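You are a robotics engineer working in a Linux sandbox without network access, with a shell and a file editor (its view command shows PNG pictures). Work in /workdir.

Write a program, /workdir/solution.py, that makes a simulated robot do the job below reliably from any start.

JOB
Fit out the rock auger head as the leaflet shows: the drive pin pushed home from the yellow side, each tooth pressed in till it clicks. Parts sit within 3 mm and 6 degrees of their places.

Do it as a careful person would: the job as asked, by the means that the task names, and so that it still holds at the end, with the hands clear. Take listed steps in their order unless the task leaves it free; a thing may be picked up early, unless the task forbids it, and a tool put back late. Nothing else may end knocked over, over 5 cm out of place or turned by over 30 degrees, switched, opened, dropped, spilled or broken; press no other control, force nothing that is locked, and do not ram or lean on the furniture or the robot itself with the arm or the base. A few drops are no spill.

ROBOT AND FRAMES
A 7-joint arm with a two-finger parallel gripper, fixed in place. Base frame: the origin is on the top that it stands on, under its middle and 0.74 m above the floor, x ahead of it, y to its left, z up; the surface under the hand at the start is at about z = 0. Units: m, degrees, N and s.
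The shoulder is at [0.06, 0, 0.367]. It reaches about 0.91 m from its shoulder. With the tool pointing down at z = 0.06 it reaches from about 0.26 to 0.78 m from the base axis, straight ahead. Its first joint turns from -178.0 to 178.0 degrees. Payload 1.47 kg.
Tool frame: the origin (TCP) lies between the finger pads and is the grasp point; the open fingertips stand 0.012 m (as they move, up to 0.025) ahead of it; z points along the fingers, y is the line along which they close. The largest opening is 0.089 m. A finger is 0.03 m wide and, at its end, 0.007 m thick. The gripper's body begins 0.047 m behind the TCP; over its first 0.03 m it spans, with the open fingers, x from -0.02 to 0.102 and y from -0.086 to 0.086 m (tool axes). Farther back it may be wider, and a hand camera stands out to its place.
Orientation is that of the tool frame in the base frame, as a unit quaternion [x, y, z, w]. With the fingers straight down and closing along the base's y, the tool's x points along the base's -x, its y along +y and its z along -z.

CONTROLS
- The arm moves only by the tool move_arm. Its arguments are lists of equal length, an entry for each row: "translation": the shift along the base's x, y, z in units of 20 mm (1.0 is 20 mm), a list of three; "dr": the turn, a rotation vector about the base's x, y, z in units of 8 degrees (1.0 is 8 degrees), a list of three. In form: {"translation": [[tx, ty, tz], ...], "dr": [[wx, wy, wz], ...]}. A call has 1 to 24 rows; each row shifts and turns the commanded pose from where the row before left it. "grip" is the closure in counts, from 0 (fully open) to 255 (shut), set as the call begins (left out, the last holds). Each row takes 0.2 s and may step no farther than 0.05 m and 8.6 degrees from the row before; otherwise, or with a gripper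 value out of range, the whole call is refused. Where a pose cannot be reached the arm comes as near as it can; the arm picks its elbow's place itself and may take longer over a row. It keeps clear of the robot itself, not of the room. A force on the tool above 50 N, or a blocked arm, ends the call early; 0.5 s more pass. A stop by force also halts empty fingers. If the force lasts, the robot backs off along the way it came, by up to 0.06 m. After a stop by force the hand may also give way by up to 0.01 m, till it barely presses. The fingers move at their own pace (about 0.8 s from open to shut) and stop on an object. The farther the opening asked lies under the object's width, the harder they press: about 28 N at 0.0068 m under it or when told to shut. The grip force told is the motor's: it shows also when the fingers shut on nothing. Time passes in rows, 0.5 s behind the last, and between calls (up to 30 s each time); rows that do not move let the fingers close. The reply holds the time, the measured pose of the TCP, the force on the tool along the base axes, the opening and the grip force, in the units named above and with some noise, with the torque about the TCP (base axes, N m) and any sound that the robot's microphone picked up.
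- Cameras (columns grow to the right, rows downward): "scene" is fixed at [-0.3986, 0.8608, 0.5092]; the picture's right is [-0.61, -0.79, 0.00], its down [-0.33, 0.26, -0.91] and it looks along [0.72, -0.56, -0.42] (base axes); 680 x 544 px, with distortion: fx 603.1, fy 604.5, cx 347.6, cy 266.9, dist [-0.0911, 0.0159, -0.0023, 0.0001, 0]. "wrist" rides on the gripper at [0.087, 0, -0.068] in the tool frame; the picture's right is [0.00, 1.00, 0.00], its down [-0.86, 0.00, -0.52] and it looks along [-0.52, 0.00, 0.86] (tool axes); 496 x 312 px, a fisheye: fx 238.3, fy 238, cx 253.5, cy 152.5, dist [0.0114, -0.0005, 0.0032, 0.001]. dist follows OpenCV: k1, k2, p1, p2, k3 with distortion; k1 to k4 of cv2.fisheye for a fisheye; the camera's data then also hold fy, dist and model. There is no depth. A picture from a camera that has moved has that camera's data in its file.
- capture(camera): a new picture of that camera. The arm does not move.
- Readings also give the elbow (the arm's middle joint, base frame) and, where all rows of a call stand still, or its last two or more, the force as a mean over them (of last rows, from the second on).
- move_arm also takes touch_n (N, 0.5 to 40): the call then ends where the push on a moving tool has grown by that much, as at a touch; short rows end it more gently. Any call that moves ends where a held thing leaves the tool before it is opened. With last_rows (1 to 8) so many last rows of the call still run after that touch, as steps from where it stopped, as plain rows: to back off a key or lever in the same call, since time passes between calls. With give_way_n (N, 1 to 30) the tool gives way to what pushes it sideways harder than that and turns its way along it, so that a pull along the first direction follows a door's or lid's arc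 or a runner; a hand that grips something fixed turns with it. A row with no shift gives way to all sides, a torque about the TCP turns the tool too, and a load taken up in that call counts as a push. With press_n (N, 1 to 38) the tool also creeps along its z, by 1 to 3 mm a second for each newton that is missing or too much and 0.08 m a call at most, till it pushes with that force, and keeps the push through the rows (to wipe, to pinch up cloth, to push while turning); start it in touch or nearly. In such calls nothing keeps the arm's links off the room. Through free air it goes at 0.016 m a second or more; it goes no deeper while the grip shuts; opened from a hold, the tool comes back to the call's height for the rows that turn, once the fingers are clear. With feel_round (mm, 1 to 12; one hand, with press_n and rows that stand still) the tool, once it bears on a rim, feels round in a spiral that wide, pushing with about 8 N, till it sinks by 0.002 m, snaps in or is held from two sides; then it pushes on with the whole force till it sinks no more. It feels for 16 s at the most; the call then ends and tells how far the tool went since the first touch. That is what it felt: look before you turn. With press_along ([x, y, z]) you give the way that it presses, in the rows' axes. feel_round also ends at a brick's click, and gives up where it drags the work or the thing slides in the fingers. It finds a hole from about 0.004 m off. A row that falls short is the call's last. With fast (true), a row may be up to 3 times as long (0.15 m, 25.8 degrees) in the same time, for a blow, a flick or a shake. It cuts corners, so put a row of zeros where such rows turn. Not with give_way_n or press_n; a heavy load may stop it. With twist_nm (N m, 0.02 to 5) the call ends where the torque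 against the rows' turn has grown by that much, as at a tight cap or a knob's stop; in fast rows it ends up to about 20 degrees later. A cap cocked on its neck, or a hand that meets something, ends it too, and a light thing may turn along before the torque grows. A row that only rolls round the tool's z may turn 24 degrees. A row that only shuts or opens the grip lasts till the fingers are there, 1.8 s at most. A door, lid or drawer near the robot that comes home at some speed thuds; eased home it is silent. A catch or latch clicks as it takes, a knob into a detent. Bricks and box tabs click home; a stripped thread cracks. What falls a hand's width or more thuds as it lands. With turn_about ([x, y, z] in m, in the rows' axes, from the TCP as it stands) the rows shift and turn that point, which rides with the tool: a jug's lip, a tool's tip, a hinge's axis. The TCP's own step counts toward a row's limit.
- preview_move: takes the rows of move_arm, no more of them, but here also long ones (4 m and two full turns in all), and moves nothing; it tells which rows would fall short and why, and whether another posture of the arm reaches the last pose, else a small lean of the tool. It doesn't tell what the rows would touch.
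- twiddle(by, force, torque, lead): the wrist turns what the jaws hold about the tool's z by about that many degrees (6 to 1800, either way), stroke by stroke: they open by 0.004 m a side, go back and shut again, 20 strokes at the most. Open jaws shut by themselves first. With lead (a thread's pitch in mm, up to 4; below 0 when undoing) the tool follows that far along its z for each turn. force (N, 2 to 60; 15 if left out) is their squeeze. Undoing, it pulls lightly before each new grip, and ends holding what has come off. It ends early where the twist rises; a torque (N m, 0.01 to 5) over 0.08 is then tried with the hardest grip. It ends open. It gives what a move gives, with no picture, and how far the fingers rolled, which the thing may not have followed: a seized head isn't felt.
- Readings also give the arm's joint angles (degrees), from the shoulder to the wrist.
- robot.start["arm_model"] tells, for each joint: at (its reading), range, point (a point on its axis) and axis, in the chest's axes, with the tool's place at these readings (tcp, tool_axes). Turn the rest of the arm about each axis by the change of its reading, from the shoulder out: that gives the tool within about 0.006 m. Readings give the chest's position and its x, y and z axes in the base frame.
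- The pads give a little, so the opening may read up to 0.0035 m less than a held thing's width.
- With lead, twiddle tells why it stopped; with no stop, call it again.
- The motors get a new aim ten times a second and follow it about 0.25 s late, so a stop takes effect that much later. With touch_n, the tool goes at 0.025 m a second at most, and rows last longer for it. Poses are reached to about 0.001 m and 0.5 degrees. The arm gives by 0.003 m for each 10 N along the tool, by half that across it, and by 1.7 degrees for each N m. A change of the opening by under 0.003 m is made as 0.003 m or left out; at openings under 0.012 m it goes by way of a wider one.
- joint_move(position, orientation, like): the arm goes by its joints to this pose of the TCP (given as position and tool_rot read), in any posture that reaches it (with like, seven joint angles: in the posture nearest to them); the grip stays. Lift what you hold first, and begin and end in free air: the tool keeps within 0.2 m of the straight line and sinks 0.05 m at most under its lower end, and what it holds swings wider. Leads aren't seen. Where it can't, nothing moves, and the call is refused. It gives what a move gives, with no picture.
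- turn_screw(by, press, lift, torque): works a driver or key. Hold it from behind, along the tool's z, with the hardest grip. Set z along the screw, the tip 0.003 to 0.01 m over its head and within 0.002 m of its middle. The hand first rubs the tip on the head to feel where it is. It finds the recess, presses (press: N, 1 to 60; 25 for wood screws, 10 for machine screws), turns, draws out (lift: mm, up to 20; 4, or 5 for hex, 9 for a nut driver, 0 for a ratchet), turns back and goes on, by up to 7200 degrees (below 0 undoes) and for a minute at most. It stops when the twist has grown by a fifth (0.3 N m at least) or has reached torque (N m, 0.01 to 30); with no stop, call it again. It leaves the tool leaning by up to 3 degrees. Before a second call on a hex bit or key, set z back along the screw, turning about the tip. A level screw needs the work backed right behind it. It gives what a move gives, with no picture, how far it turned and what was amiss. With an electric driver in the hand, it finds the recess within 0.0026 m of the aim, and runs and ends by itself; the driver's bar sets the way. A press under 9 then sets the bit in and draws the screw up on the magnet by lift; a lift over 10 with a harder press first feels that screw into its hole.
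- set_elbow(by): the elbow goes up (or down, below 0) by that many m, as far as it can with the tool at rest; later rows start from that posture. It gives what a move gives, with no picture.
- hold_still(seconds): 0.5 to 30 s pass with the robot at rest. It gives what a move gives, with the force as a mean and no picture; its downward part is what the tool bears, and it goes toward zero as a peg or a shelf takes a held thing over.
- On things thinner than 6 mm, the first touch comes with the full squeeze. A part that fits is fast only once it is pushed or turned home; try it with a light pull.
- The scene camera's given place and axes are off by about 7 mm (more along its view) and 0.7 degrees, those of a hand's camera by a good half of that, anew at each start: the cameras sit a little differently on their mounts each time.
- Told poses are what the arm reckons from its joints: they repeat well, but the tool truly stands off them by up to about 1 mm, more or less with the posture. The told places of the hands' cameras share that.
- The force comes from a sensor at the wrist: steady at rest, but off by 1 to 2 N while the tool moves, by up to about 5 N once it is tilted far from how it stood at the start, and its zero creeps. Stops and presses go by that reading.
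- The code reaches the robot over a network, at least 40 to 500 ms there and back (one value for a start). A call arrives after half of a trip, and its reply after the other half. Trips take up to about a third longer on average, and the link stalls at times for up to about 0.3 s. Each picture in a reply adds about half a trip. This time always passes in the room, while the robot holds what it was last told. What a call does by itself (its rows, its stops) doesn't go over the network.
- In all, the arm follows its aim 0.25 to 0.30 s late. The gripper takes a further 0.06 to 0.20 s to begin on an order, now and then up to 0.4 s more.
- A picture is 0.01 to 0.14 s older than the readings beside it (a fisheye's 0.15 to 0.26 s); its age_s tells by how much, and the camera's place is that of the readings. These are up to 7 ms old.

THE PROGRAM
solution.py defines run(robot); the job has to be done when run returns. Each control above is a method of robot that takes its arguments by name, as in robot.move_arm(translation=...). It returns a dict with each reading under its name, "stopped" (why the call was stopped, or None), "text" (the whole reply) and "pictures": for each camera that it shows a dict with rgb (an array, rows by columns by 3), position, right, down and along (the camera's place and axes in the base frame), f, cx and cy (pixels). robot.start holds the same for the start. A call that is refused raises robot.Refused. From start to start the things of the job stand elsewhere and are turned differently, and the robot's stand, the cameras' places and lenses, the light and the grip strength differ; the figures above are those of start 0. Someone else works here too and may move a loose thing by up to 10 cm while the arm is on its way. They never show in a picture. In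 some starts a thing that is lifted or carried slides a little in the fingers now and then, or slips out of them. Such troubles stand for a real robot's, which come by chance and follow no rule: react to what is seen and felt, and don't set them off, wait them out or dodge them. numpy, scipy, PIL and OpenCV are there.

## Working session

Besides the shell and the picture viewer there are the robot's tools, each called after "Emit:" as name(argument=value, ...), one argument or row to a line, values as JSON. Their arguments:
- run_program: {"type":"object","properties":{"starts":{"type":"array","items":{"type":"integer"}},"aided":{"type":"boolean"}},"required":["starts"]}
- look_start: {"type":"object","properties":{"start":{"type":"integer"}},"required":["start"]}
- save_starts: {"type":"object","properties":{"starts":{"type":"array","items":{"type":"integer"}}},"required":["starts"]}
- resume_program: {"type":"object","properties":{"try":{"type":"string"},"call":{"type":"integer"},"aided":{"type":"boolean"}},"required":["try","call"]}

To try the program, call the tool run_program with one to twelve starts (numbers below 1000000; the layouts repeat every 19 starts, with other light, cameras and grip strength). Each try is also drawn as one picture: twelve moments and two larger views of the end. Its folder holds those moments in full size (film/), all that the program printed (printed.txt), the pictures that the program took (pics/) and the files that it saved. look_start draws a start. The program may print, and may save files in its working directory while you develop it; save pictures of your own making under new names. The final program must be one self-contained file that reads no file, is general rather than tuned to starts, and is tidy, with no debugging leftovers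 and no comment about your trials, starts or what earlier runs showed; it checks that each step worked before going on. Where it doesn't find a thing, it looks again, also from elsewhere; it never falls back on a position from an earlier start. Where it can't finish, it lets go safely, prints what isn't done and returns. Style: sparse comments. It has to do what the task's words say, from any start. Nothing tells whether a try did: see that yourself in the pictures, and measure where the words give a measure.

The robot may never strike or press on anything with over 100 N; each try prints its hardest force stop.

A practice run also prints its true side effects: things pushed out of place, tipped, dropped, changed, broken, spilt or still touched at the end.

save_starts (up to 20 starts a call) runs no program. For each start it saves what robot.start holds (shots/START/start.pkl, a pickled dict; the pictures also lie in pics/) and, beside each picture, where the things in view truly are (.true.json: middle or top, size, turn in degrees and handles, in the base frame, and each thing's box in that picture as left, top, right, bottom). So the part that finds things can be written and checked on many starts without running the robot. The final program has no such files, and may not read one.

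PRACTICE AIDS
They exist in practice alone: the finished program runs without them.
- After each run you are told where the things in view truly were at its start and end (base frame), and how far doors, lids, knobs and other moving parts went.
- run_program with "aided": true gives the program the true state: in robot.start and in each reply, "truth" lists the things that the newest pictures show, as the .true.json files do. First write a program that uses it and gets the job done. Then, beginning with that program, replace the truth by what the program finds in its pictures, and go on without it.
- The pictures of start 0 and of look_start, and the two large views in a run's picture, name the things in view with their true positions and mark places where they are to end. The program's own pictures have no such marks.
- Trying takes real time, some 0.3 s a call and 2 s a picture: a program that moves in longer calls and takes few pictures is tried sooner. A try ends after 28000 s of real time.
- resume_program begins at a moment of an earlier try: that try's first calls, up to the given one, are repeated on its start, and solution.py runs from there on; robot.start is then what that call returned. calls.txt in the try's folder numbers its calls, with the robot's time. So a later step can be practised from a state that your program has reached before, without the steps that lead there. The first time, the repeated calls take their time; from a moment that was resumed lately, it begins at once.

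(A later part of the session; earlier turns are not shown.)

Emit:
run_program(
  starts=[1012,1013,1014,1015,1016,1017,1018,1019,1020,1021,1022,1023],
  aided=false,
)

```text
start 1012: the program ran to its end; ended at 669 s after 334 calls; force stops 0; side effects: none; picture: runs/018_start1012/film.png
truly, at the start (base frame, m): wear sleeve middle [0.778, 0.194, 0.019], turned -53.0 degrees; wear sleeve middle [0.533, 0.246, 0.019], turned -174.0 degrees; wear sleeve middle [0.602, 0.162, 0.019], turned 71.0 degrees; wear sleeve middle [0.703, 0.311, 0.019], turned -60.0 degrees; wear collar middle [0.425, 0.377, 0.005], turned -116.0 degrees; pilot point middle [0.277, 0.275, 0.043], turned 88.0 degrees; drive pin middle [0.24, 0.368, 0.007], turned 165.0 degrees; bullet tooth middle [0.39, 0.465, 0.014], turned 99.0 degrees; bullet tooth middle [0.094, 0.389, 0.014], turned 37.0 degrees; bullet tooth middle [0.563, 0.301, 0.014], turned 99.0 degrees; bullet tooth middle [0.297, 0.112, 0.014], turned -31.0 degrees
truly, at the end (base frame, m): wear sleeve middle [0.346, 0.212, 0.111], turned -165.0 degrees; wear sleeve middle [0.316, 0.263, 0.111], turned -148.0 degrees; wear sleeve middle [0.484, 0.217, 0.111], turned 118.0 degrees; wear sleeve middle [0.454, 0.268, 0.111], turned -144.0 degrees; wear collar middle [0.4, 0.24, 0.097], turned -156.0 degrees; pilot point middle [0.4, 0.239, 0.145], turned 0.0 degrees; drive pin middle [0.401, 0.248, 0.122], turned -180.0 degrees; bullet tooth middle [0.488, 0.227, 0.138], turned -142.0 degrees; bullet tooth middle [0.451, 0.278, 0.138], turned -61.0 degrees; bullet tooth middle [0.349, 0.202, 0.138], turned 126.0 degrees; bullet tooth middle [0.313, 0.253, 0.138], turned 127.0 degrees; leaflet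 middle [0.456, -0.047, 0.133], turned -177.0 degrees
The auger head is fitted out.

start 1013: the program ran to its end; ended at 796 s after 412 calls; force stops 0; side effects: none; picture: runs/018_start1013/film.png
truly, at the start (base frame, m): wear sleeve middle [0.708, 0.327, 0.019], turned 141.0 degrees; wear sleeve middle [0.375, 0.211, 0.019], turned 62.0 degrees; wear sleeve middle [0.427, 0.336, 0.019], turned 37.0 degrees; wear sleeve middle [0.465, 0.242, 0.019], turned 34.0 degrees; wear collar middle [0.333, 0.31, 0.005], turned 124.0 degrees; pilot point middle [0.285, 0.16, 0.043], turned 5.0 degrees; drive pin middle [0.247, 0.044, 0.007], turned -157.0 degrees; bullet tooth middle [0.372, -0.077, 0.014], turned -91.0 degrees; bullet tooth middle [0.341, 0.108, 0.014], turned 69.0 degrees; bullet tooth middle [0.633, 0.125, 0.014], turned 2.0 degrees; bullet tooth middle [0.228, -0.266, 0.014], turned 44.0 degrees
truly, at the end (base frame, m): wear sleeve middle [0.449, -0.03, 0.111], turned 77.0 degrees; wear sleeve middle [0.485, 0.087, 0.111], turned 94.0 degrees; wear sleeve middle [0.542, 0.072, 0.111], turned 151.0 degrees; wear sleeve middle [0.392, -0.015, 0.111], turned -21.0 degrees; wear collar middle [0.467, 0.029, 0.097], turned 139.0 degrees; pilot point middle [0.467, 0.028, 0.145], turned 45.0 degrees; drive pin middle [0.461, 0.034, 0.122], turned -134.0 degrees; bullet tooth middle [0.458, -0.034, 0.138], turned -152.0 degrees; bullet tooth middle [0.538, 0.081, 0.138], turned -21.0 degrees; bullet tooth middle [0.396, -0.024, 0.138], turned -42.0 degrees; bullet tooth middle [0.475, 0.091, 0.138], turned 8.0 degrees; leaflet middle [0.606, -0.219, 0.133], turned -140.0 degrees
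Setback: the drive pin was missed
Setback: a move was cut short: stopped in row 8: the held thing left the tool; the commanded pose is now the measured one
The auger head is fitted out.

start 1014: the program ran to its end; ended at 221 s after 156 calls; force stops 0; side effects: none; picture: runs/018_start1014/film.png
truly, at the start (base frame, m): wear sleeve middle [0.574, -0.261, 0.019], turned -6.0 degrees; wear sleeve middle [0.502, -0.191, 0.019], turned -29.0 degrees; wear sleeve middle [0.536, -0.401, 0.019], turned -30.0 degrees; wear sleeve middle [0.583, -0.204, 0.019], turned 77.0 degrees; wear collar middle [0.69, -0.093, 0.005], turned -31.0 degrees; pilot point middle [0.223, -0.442, 0.043], turned 146.0 degrees; drive pin middle [0.314, -0.098, 0.007], turned -170.0 degrees; bullet tooth middle [0.431, -0.078, 0.014], turned -111.0 degrees; bullet tooth middle [0.12, -0.194, 0.014], turned 100.0 degrees; bullet tooth middle [0.258, -0.346, 0.014], turned -177.0 degrees; bullet tooth middle [0.031, -0.32, 0.014], turned -174.0 degrees; leaflet middle [0.53, -0.562, 0.133], turned 176.0 degrees
truly, at the end (base frame, m): wear sleeve middle [0.574, -0.261, 0.019], turned -6.0 degrees; wear sleeve middle [0.502, -0.191, 0.019], turned -29.0 degrees; wear sleeve middle [0.536, -0.401, 0.019], turned -30.0 degrees; wear sleeve middle [0.583, -0.204, 0.019], turned 77.0 degrees; wear collar middle [0.4, -0.31, 0.097], turned 159.0 degrees; pilot point middle [0.223, -0.442, 0.043], turned 146.0 degrees; drive pin middle [0.314, -0.098, 0.007], turned -170.0 degrees; bullet tooth middle [0.431, -0.078, 0.014], turned -111.0 degrees; bullet tooth middle [0.12, -0.194, 0.014], turned 100.0 degrees; bullet tooth middle [0.258, -0.346, 0.014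], turned -177.0 degrees; bullet tooth middle [0.031, -0.32, 0.014], turned -174.0 degrees; leaflet middle [0.53, -0.562, 0.133], turned 176.0 degrees
Stopped: no headway with the pilot point
Not done: 1 x pilot point, 1 x drive pin, 4 x wear sleeve, 4 x tooth

start 1015: the program ran to its end; ended at 1534 s after 735 calls; force stops 0; side effects: none; picture: runs/018_start1015/film.png
truly, at the start (base frame, m): wear sleeve middle [0.727, 0.328, 0.019], turned 71.0 degrees; wear sleeve middle [0.692, 0.256, 0.019], turned 4.0 degrees; wear sleeve middle [0.691, 0.17, 0.019], turned 39.0 degrees; wear sleeve middle [0.575, 0.348, 0.019], turned 143.0 degrees; wear collar middle [0.599, 0.267, 0.005], turned 56.0 degrees; pilot point middle [0.461, 0.265, 0.043], turned -136.0 degrees; drive pin middle [0.335, 0.187, 0.007], turned -129.0 degrees; bullet tooth middle [0.363, 0.046, 0.013], turned 58.0 degrees; bullet tooth middle [0.398, 0.015, 0.013], turned 88.0 degrees; bullet tooth middle [0.385, 0.201, 0.014], turned -122.0 degrees; bullet tooth middle [0.292, 0.083, 0.014], turned -97.0 degrees
truly, at the end (base frame, m): wear sleeve middle [0.556, 0.157, 0.111], turned -174.0 degrees; wear sleeve middle [0.462, 0.056, 0.111], turned -4.0 degrees; wear sleeve middle [0.519, 0.041, 0.111], turned 96.0 degrees; wear sleeve middle [0.613, 0.142, 0.111], turned -50.0 degrees; wear collar middle [0.537, 0.098, 0.097], turned -68.0 degrees; pilot point middle [0.538, 0.099, 0.145], turned -135.0 degrees; drive pin middle [0.532, 0.105, 0.122], turned -135.0 degrees; bullet tooth middle [0.546, 0.162, 0.138], turned -36.0 degrees; bullet tooth middle [0.529, 0.036, 0.138], turned -139.0 degrees; bullet tooth middle [0.608, 0.152, 0.138], turned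 -107.0 degrees; bullet tooth middle [0.466, 0.046, 0.138], turned 110.0 degrees; leaflet middle [0.805, -0.021, 0.133], turned -135.0 degrees
Setback: the auger head does not look as expected
Setback: the drive pin did not come down on the table
Setback: the drive pin did not come down on the table
Setback: the drive pin did not come down on the table
Setback: no clear way
Setback: no clear way
The auger head is fitted out.

start 1016: the program ran to its end; ended at 937 s after 440 calls; force stops 0; side effects: none; picture: runs/018_start1016/film.png
truly, at the start (base frame, m): wear sleeve middle [0.382, 0.602, 0.019], turned -146.0 degrees; wear sleeve middle [0.324, 0.498, 0.019], turned -158.0 degrees; wear sleeve middle [0.244, 0.675, 0.019], turned -31.0 degrees; wear sleeve middle [0.451, 0.483, 0.019], turned 158.0 degrees; wear collar middle [0.21, 0.455, 0.005], turned 164.0 degrees; pilot point middle [0.159, 0.542, 0.043], turned -94.0 degrees; drive pin middle [0.23, 0.263, 0.007], turned -121.0 degrees; bullet tooth middle [0.218, 0.02, 0.014], turned -124.0 degrees; bullet tooth middle [0.218, 0.359, 0.014], turned 55.0 degrees; bullet tooth middle [0.473, 0.124, 0.014], turned 170.0 degrees; bullet tooth middle [0.397, 0.214, 0.014], turned 29.0 degrees; leaflet middle [0.65, 0.346, 0.133], turned -94.0 degrees
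truly, at the end (base frame, m): wear sleeve middle [0.337, 0.266, 0.111], turned 172.0 degrees; wear sleeve middle [0.388, 0.296, 0.111], turned 60.0 degrees; wear sleeve middle [0.332, 0.404, 0.111], turned -83.0 degrees; wear sleeve middle [0.383, 0.434, 0.111], turned -126.0 degrees; wear collar middle [0.36, 0.35, 0.097], turned 180.0 degrees; pilot point middle [0.36, 0.35, 0.145], turned 90.0 degrees; drive pin middle [0.352, 0.35, 0.122], turned -90.0 degrees; bullet tooth middle [0.322, 0.401, 0.138], turned 6.0 degrees; bullet tooth middle [0.347, 0.263, 0.138], turned 132.0 degrees; bullet tooth middle [0.373, 0.437, 0.138], turned -8.0 degrees; bullet tooth middle [0.398, 0.299, 0.138], turned -134.0 degrees; leaflet middle [0.65, 0.346, 0.133], turned -94.0 degrees
Setback: a move was cut short: stopped in row 5: the held thing left the tool; the commanded pose is now the measured one
Setback: a move was cut short: stopped in row 6: the held thing left the tool; the commanded pose is now the measured one
Setback: a move was cut short: stopped in row 9: the held thing left the tool; the commanded pose is now the measured one
The auger head is fitted out.

start 1017: the program ran to its end; ended at 773 s after 397 calls; force stops 0; side effects: none; picture: runs/018_start1017/film.png
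truly, at the start (base frame, m): wear sleeve middle [0.381, 0.125, 0.019], turned 61.0 degrees; wear sleeve middle [0.194, -0.039, 0.019], turned -103.0 degrees; wear sleeve middle [0.226, -0.224, 0.019], turned -143.0 degrees; wear sleeve middle [0.357, -0.292, 0.019], turned -157.0 degrees; wear collar middle [0.338, 0.057, 0.005], turned -64.0 degrees; pilot point middle [0.244, -0.094, 0.043], turned -55.0 degrees; drive pin middle [0.32, -0.389, 0.007], turned -27.0 degrees; bullet tooth middle [0.47, -0.3, 0.014], turned -172.0 degrees; bullet tooth middle [0.726, -0.405, 0.014], turned 139.0 degrees; bullet tooth middle [0.275, -0.305, 0.014], turned 108.0 degrees; bullet tooth middle [0.563, -0.183, 0.014], turned 162.0 degrees
truly, at the end (base frame, m): wear sleeve middle [0.439, -0.245, 0.111], turned -125.0 degrees; wear sleeve middle [0.454, -0.188, 0.111], turned 158.0 degrees; wear sleeve middle [0.338, -0.152, 0.111], turned -50.0 degrees; wear sleeve middle [0.353, -0.095, 0.111], turned -46.0 degrees; wear collar middle [0.396, -0.17, 0.097], turned -50.0 degrees; pilot point middle [0.396, -0.169, 0.145], turned -45.0 degrees; drive pin middle [0.39, -0.175, 0.122], turned -45.0 degrees; bullet tooth middle [0.343, -0.099, 0.138], turned -39.0 degrees; bullet tooth middle [0.333, -0.161, 0.138], turned 76.0 degrees; bullet tooth middle [0.449, -0.241, 0.138], turned -155.0 degrees; bullet tooth middle [0.459, -0.179, 0.138], turned -40.0 degrees; leaflet middle [0.631, -0.012, 0.133], turned -44.0 degrees
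Setback: something is in the way of the fingers
Setback: a move was cut short: the arm fell short
The auger head is fitted out.

start 1018: the program ran to its end; ended at 613 s after 328 calls; force stops 0; side effects: none; picture: runs/018_start1018/film.png
truly, at the start (base frame, m): wear sleeve middle [0.411, -0.37, 0.019], turned 124.0 degrees; wear sleeve middle [0.387, -0.287, 0.019], turned 25.0 degrees; wear sleeve middle [0.273, -0.359, 0.019], turned -174.0 degrees; wear sleeve middle [0.503, -0.288, 0.019], turned 77.0 degrees; wear collar middle [0.358, -0.015, 0.005], turned 49.0 degrees; pilot point middle [0.378, -0.13, 0.043], turned -100.0 degrees; drive pin middle [0.612, -0.217, 0.007], turned 19.0 degrees; bullet tooth middle [0.822, -0.234, 0.013], turned -152.0 degrees; bullet tooth middle [0.673, -0.044, 0.014], turned -139.0 degrees; bullet tooth middle [0.648, -0.37, 0.014], turned 102.0 degrees; bullet tooth middle [0.716, -0.319, 0.014], turned -177.0 degrees; leaflet middle [0.491, 0.153, 0.133], turned 1.0 degrees
truly, at the end (base frame, m): wear sleeve middle [0.416, -0.117, 0.111], turned -38.0 degrees; wear sleeve middle [0.446, -0.168, 0.111], turned 163.0 degrees; wear sleeve middle [0.554, -0.112, 0.111], turned 165.0 degrees; wear sleeve middle [0.584, -0.163, 0.111], turned -97.0 degrees; wear collar middle [0.5, -0.14, 0.097], turned 168.0 degrees; pilot point middle [0.5, -0.14, 0.145], turned 0.0 degrees; drive pin middle [0.5, -0.148, 0.122], turned 0.0 degrees; bullet tooth middle [0.587, -0.153, 0.138], turned -128.0 degrees; bullet tooth middle [0.551, -0.102, 0.138], turned -85.0 degrees; bullet tooth middle [0.449, -0.178, 0.138], turned 141.0 degrees; bullet tooth middle [0.413, -0.127, 0.138],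 turned 47.0 degrees; leaflet middle [0.491, 0.153, 0.133], turned 1.0 degrees
The auger head is fitted out.

start 1019: the program ran to its end; ended at 607 s after 314 calls; force stops 0; side effects: none; picture: runs/018_start1019/film.png
truly, at the start (base frame, m): wear sleeve middle [0.509, -0.245, 0.019], turned 140.0 degrees; wear sleeve middle [0.618, 0.072, 0.019], turned -44.0 degrees; wear sleeve middle [0.64, -0.256, 0.019], turned -67.0 degrees; wear sleeve middle [0.778, -0.015, 0.019], turned -144.0 degrees; wear collar middle [0.645, -0.14, 0.005], turned 137.0 degrees; pilot point middle [0.302, -0.175, 0.043], turned 51.0 degrees; drive pin middle [0.459, 0.097, 0.007], turned 155.0 degrees; bullet tooth middle [0.258, 0.191, 0.014], turned -31.0 degrees; bullet tooth middle [0.557, 0.029, 0.014], turned 28.0 degrees; bullet tooth middle [0.369, 0.03, 0.013], turned -57.0 degrees; bullet tooth middle [0.381, 0.177, 0.014], turned 129.0 degrees; leaflet middle [0.27, -0.344, 0.133], turned 137.0 degrees
truly, at the end (base frame, m): wear sleeve middle [0.41, -0.038, 0.111], turned 179.0 degrees; wear sleeve middle [0.511, -0.131, 0.111], turned -30.0 degrees; wear sleeve middle [0.496, -0.188, 0.111], turned 104.0 degrees; wear sleeve middle [0.395, -0.095, 0.112], turned 58.0 degrees; wear collar middle [0.453, -0.113, 0.097], turned -118.0 degrees; pilot point middle [0.452, -0.114, 0.145], turned -45.0 degrees; drive pin middle [0.458, -0.108, 0.122], turned 136.0 degrees; bullet tooth middle [0.515, -0.122, 0.138], turned -134.0 degrees; bullet tooth middle [0.505, -0.184, 0.138], turned -123.0 degrees; bullet tooth middle [0.39, -0.104, 0.138], turned 74.0 degrees; bullet tooth middle [0.4, -0.042, 0.138], turned 64.0 degrees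; leaflet middle [0.27, -0.344, 0.133], turned 137.0 degrees
The auger head is fitted out.

start 1020: the program ran to its end; ended at 1129 s after 613 calls; force stops 3, the hardest at 68 N; side effects: none; picture: runs/018_start1020/film.png
truly, at the start (base frame, m): wear sleeve middle [0.044, 0.327, 0.019], turned 19.0 degrees; wear sleeve middle [0.211, 0.329, 0.019], turned 144.0 degrees; wear sleeve middle [0.207, 0.416, 0.019], turned 35.0 degrees; wear sleeve middle [0.101, 0.374, 0.019], turned 86.0 degrees; wear collar middle [0.353, 0.193, 0.005], turned -169.0 degrees; pilot point middle [0.279, 0.759, 0.043], turned -41.0 degrees; drive pin middle [0.447, 0.498, 0.007], turned 54.0 degrees; bullet tooth middle [0.332, 0.425, 0.014], turned 145.0 degrees; bullet tooth middle [0.362, 0.632, 0.014], turned -127.0 degrees; bullet tooth middle [0.519, 0.479, 0.014], turned -135.0 degrees; bullet tooth middle [0.575, 0.584, 0.014], turned 105.0 degrees; leaflet middle [0.04, 0.644, 0.133], turned 42.0 degrees
truly, at the end (base frame, m): wear sleeve middle [0.044, 0.327, 0.019], turned 19.0 degrees; wear sleeve middle [0.211, 0.329, 0.019], turned 144.0 degrees; wear sleeve middle [0.207, 0.416, 0.019], turned 35.0 degrees; wear sleeve middle [0.101, 0.374, 0.019], turned 86.0 degrees; wear collar middle [0.18, 0.479, 0.106], turned -127.0 degrees; pilot point middle [0.279, 0.759, 0.043], turned -41.0 degrees; drive pin middle [0.447, 0.498, 0.007], turned 54.0 degrees; bullet tooth middle [0.332, 0.425, 0.014], turned 145.0 degrees; bullet tooth middle [0.362, 0.632, 0.014], turned -127.0 degrees; bullet tooth middle [0.519, 0.479, 0.014], turned -135.0 degrees; bullet tooth middle [0.575, 0.584, 0.014], turned 105.0 degrees; leaflet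 middle [0.04, 0.644, 0.133], turned 42.0 degrees
Setback: the wear collar has slipped out
Setback: the wear collar is not in its seat
Stopped: the wear collar was not found
Not done: 1 x wear collar, 1 x pilot point, 1 x drive pin, 4 x wear sleeve, 4 x tooth

start 1021: the program ran to its end; ended at 703 s after 359 calls; force stops 0; side effects: none; picture: runs/018_start1021/film.png
truly, at the start (base frame, m): wear sleeve middle [0.147, 0.725, 0.019], turned -74.0 degrees; wear sleeve middle [0.238, 0.331, 0.019], turned 127.0 degrees; wear sleeve middle [0.151, 0.447, 0.019], turned -118.0 degrees; wear sleeve middle [0.343, 0.709, 0.019], turned 124.0 degrees; wear collar middle [0.246, 0.628, 0.005], turned -27.0 degrees; pilot point middle [0.439, 0.314, 0.043], turned -32.0 degrees; drive pin middle [0.145, 0.316, 0.007], turned -52.0 degrees; bullet tooth middle [0.054, 0.432, 0.014], turned -55.0 degrees; bullet tooth middle [0.457, 0.211, 0.014], turned -154.0 degrees; bullet tooth middle [0.359, 0.307, 0.014], turned -70.0 degrees; bullet tooth middle [0.355, 0.068, 0.014], turned 111.0 degrees
truly, at the end (base frame, m): wear sleeve middle [0.287, 0.367, 0.111], turned -127.0 degrees; wear sleeve middle [0.282, 0.504, 0.111], turned -98.0 degrees; wear sleeve middle [0.333, 0.533, 0.111], turned -6.0 degrees; wear sleeve middle [0.338, 0.396, 0.111], turned 54.0 degrees; wear collar middle [0.31, 0.45, 0.097], turned -37.0 degrees; pilot point middle [0.31, 0.45, 0.145], turned 90.0 degrees; drive pin middle [0.302, 0.45, 0.122], turned -90.0 degrees; bullet tooth middle [0.272, 0.501, 0.138], turned 60.0 degrees; bullet tooth middle [0.323, 0.537, 0.138], turned -5.0 degrees; bullet tooth middle [0.348, 0.399, 0.138], turned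 -86.0 degrees; bullet tooth middle [0.297, 0.363, 0.138], turned 135.0 degrees; leaflet middle [0.604, 0.407, 0.133], turned -90.0 degrees
The auger head is fitted out.

start 1022: the program ran to its end; ended at 635 s after 334 calls; force stops 0; side effects: none; picture: runs/018_start1022/film.png
truly, at the start (base frame, m): wear sleeve middle [0.551, 0.445, 0.019], turned 42.0 degrees; wear sleeve middle [0.429, 0.401, 0.019], turned 140.0 degrees; wear sleeve middle [0.665, 0.137, 0.019], turned 72.0 degrees; wear sleeve middle [0.529, 0.335, 0.019], turned 128.0 degrees; wear collar middle [0.679, 0.319, 0.005], turned 116.0 degrees; pilot point middle [0.286, 0.104, 0.043], turned 81.0 degrees; drive pin middle [0.355, 0.198, 0.007], turned -155.0 degrees; bullet tooth middle [0.487, -0.097, 0.014], turned -71.0 degrees; bullet tooth middle [0.469, 0.028, 0.014], turned -21.0 degrees; bullet tooth middle [0.347, 0.311, 0.014], turned 44.0 degrees; bullet tooth middle [0.454, 0.282, 0.014], turned 26.0 degrees
truly, at the end (base frame, m): wear sleeve middle [0.612, 0.213, 0.111], turned 137.0 degrees; wear sleeve middle [0.519, 0.112, 0.111], turned 59.0 degrees; wear sleeve middle [0.555, 0.228, 0.111], turned -156.0 degrees; wear sleeve middle [0.462, 0.127, 0.111], turned 67.0 degrees; wear collar middle [0.537, 0.169, 0.097], turned 60.0 degrees; pilot point middle [0.538, 0.17, 0.145], turned 45.0 degrees; drive pin middle [0.532, 0.176, 0.122], turned -134.0 degrees; bullet tooth middle [0.608, 0.223, 0.138], turned -106.0 degrees; bullet tooth middle [0.466, 0.117, 0.138], turned 69.0 degrees; bullet tooth middle [0.529, 0.107, 0.138], turned -176.0 degrees; bullet tooth middle [0.546, 0.233, 0.138], turned -3.0 degrees; leaflet middle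 [0.773, 0.031, 0.133], turned -135.0 degrees
Setback: a move was cut short: stopped in row 7: the held thing left the tool; the commanded pose is now the measured one
The auger head is fitted out.

start 1023: the program ran to its end; ended at 894 s after 424 calls; force stops 7, the hardest at 71 N; side effects: none; picture: runs/018_start1023/film.png
truly, at the start (base frame, m): wear sleeve middle [0.785, 0.15, 0.019], turned 15.0 degrees; wear sleeve middle [0.305, 0.143, 0.019], turned 178.0 degrees; wear sleeve middle [0.724, 0.171, 0.019], turned 59.0 degrees; wear sleeve middle [0.624, 0.246, 0.019], turned -148.0 degrees; wear collar middle [0.683, 0.346, 0.005], turned 107.0 degrees; pilot point middle [0.405, 0.376, 0.043], turned -158.0 degrees; drive pin middle [0.328, 0.362, 0.007], turned 177.0 degrees; bullet tooth middle [0.323, 0.263, 0.014], turned 155.0 degrees; bullet tooth middle [0.283, 0.263, 0.013], turned 7.0 degrees; bullet tooth middle [0.146, 0.352, 0.014], turned 23.0 degrees; bullet tooth middle [0.297, 0.092, 0.014], turned 50.0 degrees; leaflet middle [0.436, -0.077, 0.133], turned 169.0 degrees
truly, at the end (base frame, m): wear sleeve middle [0.396, 0.162, 0.111], turned -99.0 degrees; wear sleeve middle [0.366, 0.213, 0.111], turned -139.0 degrees; wear sleeve middle [0.504, 0.218, 0.111], turned -104.0 degrees; wear sleeve middle [0.534, 0.167, 0.111], turned -21.0 degrees; wear collar middle [0.449, 0.19, 0.097], turned 108.0 degrees; pilot point middle [0.45, 0.189, 0.145], turned 180.0 degrees; drive pin middle [0.451, 0.198, 0.122], turned 180.0 degrees; bullet tooth middle [0.501, 0.228, 0.138], turned -45.0 degrees; bullet tooth middle [0.363, 0.203, 0.138], turned 105.0 degrees; bullet tooth middle [0.538,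 0.177, 0.138], turned -80.0 degrees; bullet tooth middle [0.399, 0.152, 0.138], turned 144.0 degrees; leaflet middle [0.436, -0.077, 0.133], turned 169.0 degrees
Setback: the wear collar has slipped out
Setback: the wear sleeve was missed
The auger head is fitted out.
```

```bash
cd /workdir; sed -n 420,900p solution.py
```

```text
        shift, turn = apart(self.T, poses[-1])
        self.arrivals = 1 if self.reply['stopped'] or shift > 0.003 or turn > 2 else min(self.arrivals + 1, 4)
        self.aim = between(poses[-1], self.T, 1 / self.arrivals)
        self.wake = poses[max(np.argmin([apart(self.T, T)[0] for T in poses]) - 5, 0)][:3, 3]
        return not self.reply['stopped'] and shift < 0.008 and turn < 4

    def follow(self, poses, step=0.04, **options):
        """Runs through the poses, easing in and out."""
        poses = [self.aim] + list(poses)
        spans = [max(d / step, a / 7.5, 1e-6) for d, a in map(apart, poses, poses[1:])]
        marks = np.r_[0, np.cumsum(spans)]
        pace = np.r_[0.5, np.ones(int(marks[-1])), 0.6, 0.25]
        dense = []
        for s in np.cumsum(pace) / pace.sum() * marks[-1]:
            k = min(np.searchsorted(marks, s, 'right') - 1, len(spans) - 1)
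            dense.append(between(poses[k], poses[k + 1], (s - marks[k]) / spans[k]))
        while dense:
            chunk, dense = dense[:23], dense[23:]
            if not self.send(chunk, **options):
                return False
            if dense and max(np.divide(apart(self.aim, dense[0]), (0.049, 8.4))) > 1:
                dense.insert(0, between(self.aim, dense[0], 0.5))
        return True

    def go(self, poses, step=0.02, **options):
        if not self.follow(poses, step, **options):
            raise Trouble('a move was cut short: %s' % (self.reply['stopped'] or 'the arm fell short'))

    def touch(self, poses, force=4, step=0.003):
        """Runs through the poses till something is met; tells whether it was."""
        return not self.follow(poses, step, touch_n=force)

    def press(self, direction, force, seconds, **options):
        self.note(self.robot.move_arm(**self.rows([self.aim] * round(seconds / 0.2)), press_n=force,
                                      press_along=direction.tolist(), **options))
        self.aim, self.arrivals = self.T, 1

    def ease(self, direction):
        """Takes the push off after a press."""
        self.press(direction, 1.5, 1.4, give_way_n=2)

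    def grip(self, opening):
        counts = int(np.clip(round(255 * (1 - opening / FULL_OPENING)), 0, 255))
        self.note(self.robot.move_arm(**self.rows([self.aim] * 2), grip=counts))
        self.settle()

    def settle(self):
        """Waits till the fingers are at rest."""
        for _ in range(4):
            before = self.opening
            self.note(self.robot.move_arm(**self.rows([self.aim])))
            if abs(self.opening - before) < 0.0012:
                break

    def route(self, goal, bodies, load):
        """A path in joint space on which hand, load and arm stay clear; a load is kept low."""
        def via(share, height, aside=np.zeros(3)):
            q = self.q + share * (goal - self.q)
            T = shifted(self.kin.chain(q[None])[0], aside)
            flat = T[0, :2, 3] - self.kin.points[1, :2]
            T[0, :2, 3] += unit(flat) * (np.clip(np.linalg.norm(flat), 0.3, 0.64) - np.linalg.norm(flat))
            T[0, 2, 3] = max(T[0, 2, 3], height)
            return self.kin.solve(T, q[None])[0][0]

        def room(Q):
            Ts = self.kin.chain(Q)[0]
            free = np.minimum(hand_room(Ts, self.opening, bodies + FIXED, 0.04), self.kin.link_room(Q, bodies) + 0.02)
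            return free if load is None else np.minimum(free, clearance(Ts, load, bodies + FIXED, far=0.04))

        def ways():
            yield []
            across = unit(np.cross(EZ, self.kin.chain(goal[None])[0][0, :3, 3] - self.T[:3, 3]))
            for height in (0.13, 0.17, 0.21, 0.25, 0.32, 0.4):
                for shares in ([0.7], [0.4], [0.4, 1], [0, 0.6], [0, 1]):
                    yield [via(share, height) for share in shares]
                for aside in () if load is None else (0.08, -0.08, 0.16, -0.16):
                    for shares in ([0.6], [0.35, 0.85]):
                        yield [via(share, height, aside * across) for share in shares]
            for aside in (spin(EZ * a) @ [0.05, 0, 0.02] for a in range(0, 360, 60)):
                yield [via(0, 0, aside), via(0, 0.3, aside), via(1, 0.3)]
                yield [via(0, 0.3), via(1, 0.3, aside), via(1, 0, aside)]

        ends, best = room(np.array([self.q, goal])), (-1, None)
        least = min(ends.min() - 0.001, 0.004)
        for way in ways():
            stops = [self.q] + way + [goal]
            Q = np.vstack([np.linspace(a, b, int(max(np.abs(b - a) / [2, 2, 2, 2.5, 5, 4, 8])) + 2)[1:]
                           for a, b in zip(stops, stops[1:])])
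            if (way and np.isinf(self.kin.strain(np.array(way))).any()) or room(Q[::-6]).min() < least:
                continue
            P, free = self.kin.chain(Q)[0][:, :3, 3], room(Q)
            want = np.min([np.full(len(P), 0.025)] + [end - 0.001 + 0.2 * np.linalg.norm(P - p, axis=1)
                                                     for end, p in zip(ends, (self.T[:3, 3], P[-1]))], 0)
            if (free - want).min() >= 0:
                return Q
            if free.min() > least and (free - want).min() > best[0]:
                best = ((free - want).min(), Q)
        if best[1] is None:
            raise Trouble('no clear way')
        return best[1]

    def set_posture(self, q, T):
        try:
            self.note(self.robot.joint_move(position=T[:3, 3].tolist(), like=q.tolist(),
                                            orientation=Rotation.from_matrix(T[:3, :3]).as_quat().tolist()))
        except self.robot.Refused:
            return
        self.aim, self.arrivals = (T, 3) if apart(self.T, T)[0] < 0.003 else (self.T, 1)

    def travel(self, q, T, bodies, load=None):
        """Goes round everything to the pose T, in the posture q."""
        poses = list(self.kin.chain(self.route(q, bodies, load))[0][:-1]) + [T]
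        if not self.allows(poses[::-(len(poses) // 20 + 1)][::-1]):
            raise Trouble('the arm cannot go that way')
        self.go(poses, 0.04 if load is None else 0.02)
        if np.abs(self.q - q).max() > 25:
            self.set_posture(q, T)


# ---------------------------------------------------------------- pictures

WOOD = np.array([175.0, 145.0, 100.0])
# For each colour, the mix of red, green and blue that falls at its edge and is blind to shade on wood.
CONTRAST = {'blue': (-0.45, 0, 0.78), 'red': (0.65, -0.78, 0), 'orange': (0.65, -0.78, 0), 'brass': (0.25, 0.3, -0.87),
            'yellow': (0.3, 0.3, -0.7), 'steel': (-0.35, -0.18, 0.87), 'white': (-0.2, 0.1, 0.87),
            'dark': (-0.75, -0.45, 0.1), 'hole': (-0.58, -0.58, -0.58), 'tip': (0.8, 0, -0.6)}


class Shot:
    """A picture with its camera, and for the hand's camera the tool's pose and opening."""

    def __init__(self, picture, opening=None):
        R = Rotation.from_matrix(np.array([picture['right'], picture['down'], picture['along']]).T).as_matrix()
        self.T = pose(picture['position'], R)
        self.focal = np.array([picture['f'], picture.get('fy', picture['f'])])
        self.centre = np.array([picture['cx'], picture['cy']])
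        self.k, self.fisheye = np.array(picture.get('dist', [0] * 5), float), picture.get('model') == 'fisheye'
        self.tool, self.opening = None, opening
        self.raw = cv2.GaussianBlur(np.asarray(picture['rgb'], np.float32), (0, 0), 0.6)
        self.size = np.array(self.raw.shape[1::-1])
        self.balance(np.ones(3))

    def balance(self, gain):
        self.rgb, self.maps = self.raw * gain.astype(np.float32), {}

    def wood(self):
        """The colour of the commonest warm pixels."""
        r, g, b = self.raw[::3, ::3].reshape(-1, 3).T
        warm = (r > 60) & (r < 250) & (b > 0.35 * r) & (b < 0.8 * r) & (g > 0.66 * r) & (g < r)
        return np.c_[r, g, b][warm]

    def project(self, P, T=None):
        T, k = self.T if T is None else T, self.k
        Q = (P - T[:3, 3]) @ T[:3, :3]
        if self.fisheye:
            r = np.hypot(Q[..., 0], Q[..., 1]) + 1e-12
            t = np.minimum(np.arctan2(r, Q[..., 2]), 1.6)
            return Q[..., :2] * (t * np.polyval([*k[3::-1], 1], t * t) / r)[..., None] * self.focal + self.centre
        x, y = (np.clip(Q[..., i] / np.maximum(Q[..., 2], 1e-3), -1.2, 1.2) for i in (0, 1))
        r2 = x * x + y * y
        g = 1 + r2 * (k[0] + r2 * (k[1] + r2 * k[4]))
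        return np.stack([x * g + 2 * k[2] * x * y + k[3] * (r2 + 2 * x * x),
                         y * g + k[2] * (r2 + 2 * y * y) + 2 * k[3] * x * y], -1) * self.focal + self.centre

    def rays(self, uv):
        m, k = (np.asarray(uv, float) - self.centre) / self.focal, self.k
        d = np.hypot(m[..., 0], m[..., 1]) + 1e-12
        t = d
        for _ in range(5):
            t = d / np.polyval([*k[3::-1], 1] if self.fisheye else [k[1], k[0], 1], t * t)
        t = t if self.fisheye else np.arctan(t)
        return np.concatenate([m * (np.sin(t) / d)[..., None], np.cos(t)[..., None]], -1) @ self.T[:3, :3].T

    def inside(self, uv, rim=4):
        ok = np.all((uv > rim) & (uv < self.size - 1 - rim), -1)
        return ok & (np.linalg.norm(uv - self.centre, axis=-1) < 255 - rim) if self.fisheye else ok

    def sample(self, image, uv, how=cv2.INTER_LINEAR):
        uv = uv.astype(np.float32)
        return cv2.remap(image, uv[..., 0], uv[..., 1], how, borderMode=cv2.BORDER_REPLICATE)

    def likeness(self, colour):
        """How much each pixel looks like the colour, 0 to 1."""
        if colour not in self.maps:
            r, g, b = np.moveaxis(self.rgb + 4, 2, 0)
            light, cold, redness = (r + g + b) / 3, 2 * b / (r + g), r / g

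            def up(v, lo, hi):
                return np.clip((v - lo) / (hi - lo), 0, 1)

            self.maps[colour] = {
                'blue': lambda: up(b / r, 1.3, 1.9) * up(g / r, 1.15, 1.45) * up(g, 45, 70),
                'red': lambda: up(redness, 1.6, 2.3) * up(b / g, 0.62, 0.8),
                'orange': lambda: up(redness, 1.4, 1.75) * up(b / g, 0.8, 0.62),
                'brass': lambda: up(cold, 0.56, 0.44) * up(redness, 1.55, 1.38),
                'yellow': lambda: up(cold, 0.55, 0.4) * up(redness, 1.6, 1.4) * up(light, 70, 110),
                'steel': lambda: up(cold, 0.72, 0.88) * up(b / r, 1.6, 1.3) * up(light, 45, 70),
                'grey': lambda: up(cold, 0.75, 0.9) * up(b / r, 1.7, 1.4) * up(light, 190, 160),
                'white': lambda: up(cold, 0.72, 0.84) * up(b, 125, 165),
                'dark': lambda: up(cold, 0.68, 0.82) * up(light, 125, 95) * up(b / r, 1.7, 1.4),
            }[colour]().astype(np.float32)
        return self.maps[colour]

    def blockers(self, bodies):
        return list(bodies) + ([] if self.tool is None else [Body('hand', self.tool, Hand.at(self.opening).shape)])

    def free_run(self, rays, bodies):
        """How far each ray gets before one of the bodies or the fingers stop it."""
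        run = np.full(len(rays), np.inf)
        for body in self.blockers(bodies):
            run = np.minimum(run, body.hits(self.T[:3, 3], rays).min(0))
        return run

    def unhidden(self, bodies):
        """Marks, at half size, the pixels that show none of the bodies, the robot's stand or the fingers."""
        key = tuple(b.T.tobytes() for b in bodies)
        if key not in self.maps:
            uv = np.stack(np.meshgrid(*(np.arange(0, n, 2) for n in self.size)), -1)
            free = np.isinf(self.free_run(self.rays(uv.reshape(-1, 2)), bodies + FIXED)).reshape(uv.shape[:2])
            self.maps[key] = cv2.erode(free.astype(np.float32), np.ones((3, 3)))
        return self.maps[key]

    def sees(self, P, bodies, slack=0.003):
        to = P - self.T[:3, 3]
        return self.inside(self.project(P)) & (self.free_run(unit(to), bodies) > np.linalg.norm(to, axis=1) - slack)


def circle(centre, axis, radius, n=28):
    t = np.arange(n) * 2 * np.pi / n
    out = np.c_[np.cos(t), np.sin(t), np.zeros(n)] @ (np.eye(3) if abs(axis[2]) > 0.999 else swing(EZ, axis)).T
    return centre + radius * out, np.cross(axis, out), out


def segment(a, b, out, gap=0.003):
    n = int(np.clip(np.linalg.norm(b - a) / gap, 2, 24))
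    share = (np.arange(n)[:, None] + 1) / (n + 1)
    return a + share * (b - a), np.tile(unit(b - a), (n, 1)), np.tile(out, (n, 1))


def contour(piece, eye):
    """Curves on a loft that may bound it as seen from the eye: points, tangents and outward directions."""
    if piece.round:
        curves = [circle(z * EZ, EZ, r, int(12 + 1000 * r)) for z, r in zip(piece.z, piece.size)]
        eye = apply(inv(piece.at), eye)
        slope = np.diff(piece.size)[0] / np.diff(piece.z)[0]
        lean = (piece.size[0] + slope * (eye[2] - piece.z[0])) / np.hypot(*eye[:2])
        for side in (-1, 1) if abs(lean) < 0.95 else ():
            t = np.arctan2(eye[1], eye[0]) + side * np.arccos(lean)
            out = np.array([np.cos(t), np.sin(t), 0])
            curves.append(segment(*(r * out + z * EZ for z, r in zip(piece.z, piece.size)), out, 0.002))
        R = piece.at[:3, :3].T
        return [(apply(piece.at, P), along @ R, out @ R) for P, along, out in curves]
    low, high = piece.rings
    pairs = [(ring[i - 1], ring[i]) for ring in (low, high) for i in range(4)] + list(zip(low, high))
    return [segment(a, b, unit((a + b) / 2 - piece.middle)) for a, b in pairs]


class Edges:
    """Model edge points of one body in one picture, in the body's frame."""

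    def __init__(self, shot, T, curves):
        self.shot = shot
        self.P, along, out = (np.vstack([c[0][i] for c in curves]) for i in range(3))
        self.contrast = np.vstack([np.tile(CONTRAST.get(colour, (0, 0, 0)), (len(c[0]), 1)) for c, colour in curves])
        self.uv = shot.project(apply(T, self.P))
        tangent = unit(shot.project(apply(T, self.P + 1e-4 * along)) - self.uv)
        self.normal = np.c_[-tangent[:, 1], tangent[:, 0]]
        self.normal *= np.sign(np.sum(self.normal * (shot.project(apply(T, self.P + 1e-4 * out)) - self.uv), 1))[:, None]

    def keep(self, which):
        self.P, self.contrast, self.uv, self.normal = (a[which] for a in (self.P, self.contrast, self.uv, self.normal))

    def measure(self, width):
        """Finds each edge along its normal."""
        s = np.arange(-width - 1, width + 1.01, 0.25)
        line = self.uv[:, None] + self.normal[:, None] * s[:, None]
        side = np.c_[-self.normal[:, 1], self.normal[:, 0]][:, None]
        profile = sum(self.shot.sample(self.shot.rgb, line + k * side, cv2.INTER_CUBIC) for k in (-0.8, 0, 0.8)) / 3
        fall, s = (profile[:, :-6] - profile[:, 6:]) / 1.5, s[3:-3]
        fall = np.where(self.contrast.any(1)[:, None], np.einsum('nsc,nc->ns', fall, self.contrast),
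                        np.linalg.norm(fall, axis=2))
        a, b, c = fall[:, :-2], fall[:, 1:-1], fall[:, 2:]
        merit = np.where((b >= a) & (b >= c), b, 0) * np.exp(-0.5 * (s[1:-1] / width) ** 2)
        n, i = np.arange(len(b)), merit.argmax(1)
        a, b, c = a[n, i], b[n, i], c[n, i]
        offset = s[1:-1][i] + 0.25 * np.clip(0.5 * (a - c) / np.minimum(a - 2 * b + c, -1e-6), -1, 1)
        self.found = self.uv + self.normal * offset[:, None]
        self.weight = np.where(merit[n, i] > 0, np.clip((b - 2.5) / 7, 0, 1), 0)

    def misses(self, T, camera=None):
        return np.sum((self.shot.project(apply(T, self.P), camera) - self.found) * self.normal, 1)


def part_edges(body, shot, others):
    """The outline of a body and the rims of its holes, as far as the picture shows them."""
    eye, lofts = apply(inv(body.T), shot.T[:3, 3]), body.shape.lofts
    curves = [(c, piece.colour) for piece in lofts if piece.colour in CONTRAST for c in contour(piece, eye)]
    holes = [(circle(c, a, r), 'hole') for c, a, r in body.shape.holes if unit(eye - c) @ a > 0.45]
    if body.kind == 'tooth' and angle(eye - 0.066 * EZ, EZ) < 25:
        holes.append((circle(0.066 * EZ, EZ, 0.0056, 20), 'tip'))
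    edges = Edges(shot, body.T, curves + holes)
    names = np.concatenate([np.full(len(c[0]), colour, object) for c, colour in curves + holes])
    palette = np.array([piece.colour for piece in lofts] + [''], object)
    distance = np.linalg.norm(apply(body.T, edges.P) - shot.T[:3, 3], axis=1)
    ok, shown = shot.inside(edges.uv), []
    for offset in (-1, 0.8, 2.5):
        rays = shot.rays(edges.uv + offset * edges.normal)
        shown.append(palette[np.vstack([body.hits(shot.T[:3, 3], rays), np.full(len(rays), 9.0)]).argmin(0)])
    for offset in (-2, 2):
        ok &= shot.free_run(shot.rays(edges.uv + offset * edges.normal), others) > distance - 0.002
    ok &= body.hits(shot.T[:3, 3], shot.rays(edges.uv)).min(0) > distance - 0.003
    ok &= np.isin(names, ['hole', 'tip']) | ((shown[0] == names) & (shown[1] != names) & (shown[2] != names))
    minor = np.isin(names, ['dark', 'steel']) & (shown[2] != '')
    if body.kind == 'collar':
        edges.contrast[names == 'hole'] = np.negative(CONTRAST['steel'])
        edges.contrast *= body.middle[2] < 0.02
        ok &= (names != 'hole') | ((edges.P - [0, 0, 0.01]) @ eye > -0.3 * 0.018 * np.hypot(*eye[:2]))
    edges.keep(ok & ~minor)
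    return edges


def head_edges(body, shot, others):
    eye, curves = apply(inv(body.T), shot.T[:3, 3]), []
    for T in POCKETS:
        facing = unit(eye - T[:3, 3]) @ T[:3, 2]
        if facing > 0.35:
            curves += [(circle(T[:3, 3], T[:3, 2], 0.01212), 'hole'), (circle(T[:3, 3], T[:3, 2], 0.01883), None)]
        if facing < 0.85:
            curves += [(c, None) for c in contour(Loft('grey', -23, -2, 18.83, at=T), eye)[2:]]
    curves += [(segment(WEDGE[0], WEDGE[1], -EY), 'yellow'), (segment(WEDGE[2], WEDGE[3], EY), 'yellow'),
               (circle(0.092 * EZ, EZ, 0.0279), None)]
    if eye[0] < 0.1:
        curves.append((segment(WEDGE[1], WEDGE[2], EX), 'yellow'))
    edges = Edges(shot, body.T, curves)
    distance = np.linalg.norm(apply(body.T, edges.P) - shot.T[:3, 3], axis=1)
    ok = shot.inside(edges.uv)
    ok &= body.hits(shot.T[:3, 3], shot.rays(edges.uv + 0.5 * edges.normal)).min(0) > distance - 0.009
    for offset in (-3, 3):
        ok &= shot.free_run(shot.rays(edges.uv + offset * edges.normal), others) > distance - 0.012
    edges.keep(ok)
    return edges


def nudged(T, pivot, axes, x):
    """T shifted by x[:3] mm and turned by x[3:] degrees about the pivot, both in the given axes."""
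    R = spin(axes @ x[3:6])
    return pose(pivot - R @ pivot + axes @ x[:3] * MM, R) @ T


def fit(bodies, spreads, shots, others, widths, axes=np.eye(3), mount=(0,) * 6):
    """Moves the bodies onto the edges in the shots; a spread is a prior in mm and degrees.

    Each body is told the share and count of its edge points that agree. With mount, a prior
    for the error of the camera's place, that error is fitted too and returned.
    """
    spread = np.array(list(spreads) + [mount], float)
    x, free = np.zeros(spread.shape), spread.ravel() > 0
    starts, cameras = [(b.T, b.middle) for b in bodies], [shot.T for shot in shots]

    def misses(k, edges, camera, x):
        return edges.misses(nudged(*starts[k], axes, x[k]), camera @ pose(x[-1, :3] * MM, spin(x[-1, 3:])))

    for body in bodies:
        body.share, body.count = 0.0, 0
    for width in widths:
        sets = [(k, (head_edges if b.kind == 'head' else part_edges)(b, shot, others + bodies[:k] + bodies[k + 1:]), camera)
                for k, b in enumerate(bodies) for shot, camera in zip(shots, cameras)]
        sets = [s for s in sets if len(s[1].P) > 3]
        if not sets:
            break
        r, J = [], []
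        for k, edges, camera in sets:
            edges.measure(width)
            r.append(misses(k, edges, camera, x))
            J.append(np.zeros((len(edges.P), x.size)))
            for i in np.r_[6 * k:6 * k + 6, x.size - 6:x.size]:
                if free[i]:
                    J[-1][:, i] = (misses(k, edges, camera, x + 1e-2 * np.eye(x.size)[i].reshape(x.shape)) - r[-1]) / 1e-2
        r, J, weight = np.concatenate(r), np.vstack(J)[:, free], np.concatenate([s[1].weight for s in sets])
        step, prior = np.zeros(free.sum()), 1 / spread.ravel()[free] ** 2
        for scale in np.geomspace(width, max(0.2 * width, 0.5), 8):
            w = weight / (1 + ((r + J @ step) / scale) ** 2) ** 1.5
            step = -np.linalg.solve(J.T @ (J * w[:, None]) + np.diag(prior), J.T @ (w * r) + prior * x.ravel()[free])
        x.ravel()[free] += step
        good, owner = (np.abs(r + J @ step) < 1) & (weight > 0.2), np.concatenate([np.full(len(s[1].P), s[0]) for s in sets])
        for k, body in enumerate(bodies):
            body.T, body.count = nudged(*starts[k], axes, x[k]), int(good[owner == k].sum())
            body.share = body.count / max((owner == k).sum(), 1)
        for shot, camera in zip(shots, cameras):
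            shot.T = camera @ pose(x[-1, :3] * MM, spin(x[-1, 3:]))
    return pose(x[-1, :3] * MM, spin(x[-1, 3:]))


def level_map(shots, others, colours, z, low, cells, cell, bias=0.5):
    """Likeness maps of the level z as seen from above, less the bias; unseen cells are zero."""
    X = np.stack(np.meshgrid(*(low[i] + cell * np.arange(cells) for i in (0, 1)), z, indexing='ij'), -1)[:, :, 0]
    maps, cover = np.zeros((len(colours), cells, cells)), np.full((cells, cells), 0.01)
    for shot in shots:
        uv = shot.project(X)
        steep = (shot.T[2, 3] - z) / np.linalg.norm(X - shot.T[:3, 3], axis=2)
        weight = shot.sample(shot.unhidden(others), uv / 2) * shot.inside(uv) * steep ** 2
        maps += [(shot.sample(shot.likeness(c), uv) - bias) * weight for c in colours]
        cover += weight
    return (maps / cover).astype(np.float32)


def match_level(shots, others, regions, z, centre, reach, headings, cell=0.004):
    """The place and heading at which flat regions (colour, polygons, weight) suit the pictures best."""
    half = int(max(np.linalg.norm(p, axis=1).max() for _, polygons, _ in regions for p in polygons) / cell) + 1
    cells = 2 * (int(reach / cell) + half) + 1
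    low = np.array(centre[:2]) - cell * (cells // 2)
    maps = level_map(shots, others, [r[0] for r in regions], z, low, cells, cell)
    best = (-np.inf, None)
    for heading in headings:
        R, score = spin(EZ * heading), 0
        for (_, polygons, weight), seen in zip(regions, maps):
            stamp = np.zeros((2 * half + 1,) * 2, np.float32)
            for polygon in polygons:
                corners = (np.asarray(polygon) @ R[:2, :2].T / cell + half)[:, ::-1]
                cv2.fillPoly(stamp, [np.round(corners * 16).astype(np.int32)], 1, shift=4)
            score = score + cv2.matchTemplate(seen, stamp * (2 * weight / stamp.sum()), cv2.TM_CCORR)
        i = np.unravel_index(score.argmax(), score.shape)
        if score[i] > best[0]:
            best = (score[i], pose([*(low + cell * (np.array(i) + half)), 0], R))
    return best[0] / sum(abs(r[2]) for r in regions), best[1]


def sector(a, b, inner, outer):
    t = np.radians(np.linspace(a, b, 8))
    arc = np.c_[np.cos(t), np.sin(t)]
    return np.vstack([arc * inner, arc[::-1] * outer])


def find_head(shot):
    """Looks for the yellow wedge in the grey flight."""
    beside = [sector(16, 50, 0.04, 0.1), sector(-45, -16, 0.04, 0.1)]
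    regions = [('yellow', [sector(-8, 8, 0.045, 0.102)], 2), ('grey', beside, 1), ('grey', [sector(50, 315, 0.01, 0.09)], 1)]
    T = match_level([shot], [], regions, 0.067, (0.3, 0), 0.72, range(0, 360, 10), 0.005)[1]
    return match_level([shot], [], regions, 0.067, T[:3, 3], 0.02, heading_of(T) + np.arange(-9, 10, 1.5), 0.002)


# ---------------------------------------------------------------- finding the things

# For each part: its main colour, that colour's height when at rest, and the radii of its patch as seen from above.
PATCHES = {'collar': ('steel', 8, 17, 28), 'pilot': ('orange', 35, 0, 22), 'pin': ('red', 10, 0, 10),
           'sleeve': ('brass', 28, 0, 17), 'tooth': ('blue', 15, 0, 17)}
# How a part can rest on a level top (tilt and roll), the usual way first.
RESTS = {'collar': [(0, 0)], 'pilot': [(0, 0), (90, 0), (90, 90)], 'pin': [(86, 0), (180, 0)],
         'sleeve': [(0, 0), (180, 0), (79, 0)], 'tooth': [(93, 0), (0, 0)]}
ON_TOP, ASKEW = (3, 3, 0, 0, 0, 6), (4, 4, 5, 8, 8, 8)


def rectangle(x0, x1, y0, y1):
    return np.array([[x0, y0], [x1, y0], [x1, y1], [x0, y1]]) * MM


def find_leaflet(shots, head):
    around = [rectangle(4, 30, -230, 230), rectangle(-30, 4, 216, 250), rectangle(-30, 4, -250, -216)]
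    ends = [rectangle(-25, -2, y, y + 30) for y in (-208, 178)]
    regions = [('white', [rectangle(-25, -2, -205, 205)], 2), ('white', ends, 1),
               ('white', around[:1], -2), ('white', around[1:], -1)]
    headings = heading_of(head.T) + np.arange(-30, 31, 2)
    score, T = match_level(shots, [head], regions, 0.005, apply(head.T, -0.18 * EX), 0.14, headings)
    leaflet = Body('leaflet', T)
    fit([leaflet], [(8, 8, 0, 0, 0, 2)], shots, [head] + FIXED, (6, 4, 2))
    return score, leaflet


def find_block(shots, others):
    holes = [rectangle(x - 5, x + 5, y - 5, y + 5) for x in (-31, 31) for y in (-31, 31)]
    regions = [('white', [rectangle(-48, 48, -18, 18), rectangle(-18, 18, -48, 48)], 2), ('white', holes, -1),
               ('steel', [rectangle(-45, 45, y, y + 10) for y in (-64, 54)], 0.5),
               ('steel', [rectangle(x, x + 12, -45, 45) for x in (-68, 56)], -1)]
    score, T = match_level(shots, others, regions, 0.024, others[0].T[:3, 3], 0.45, range(0, 180, 5))
    block = Body('block', T)
    fit([block], [(5, 5, 0, 0, 0, 3)], shots, others + FIXED, (4, 2))
    return score, block


def resting(kind, tilt, roll):
    """A part at rest on the level z = 0, with its middle over the origin."""
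```

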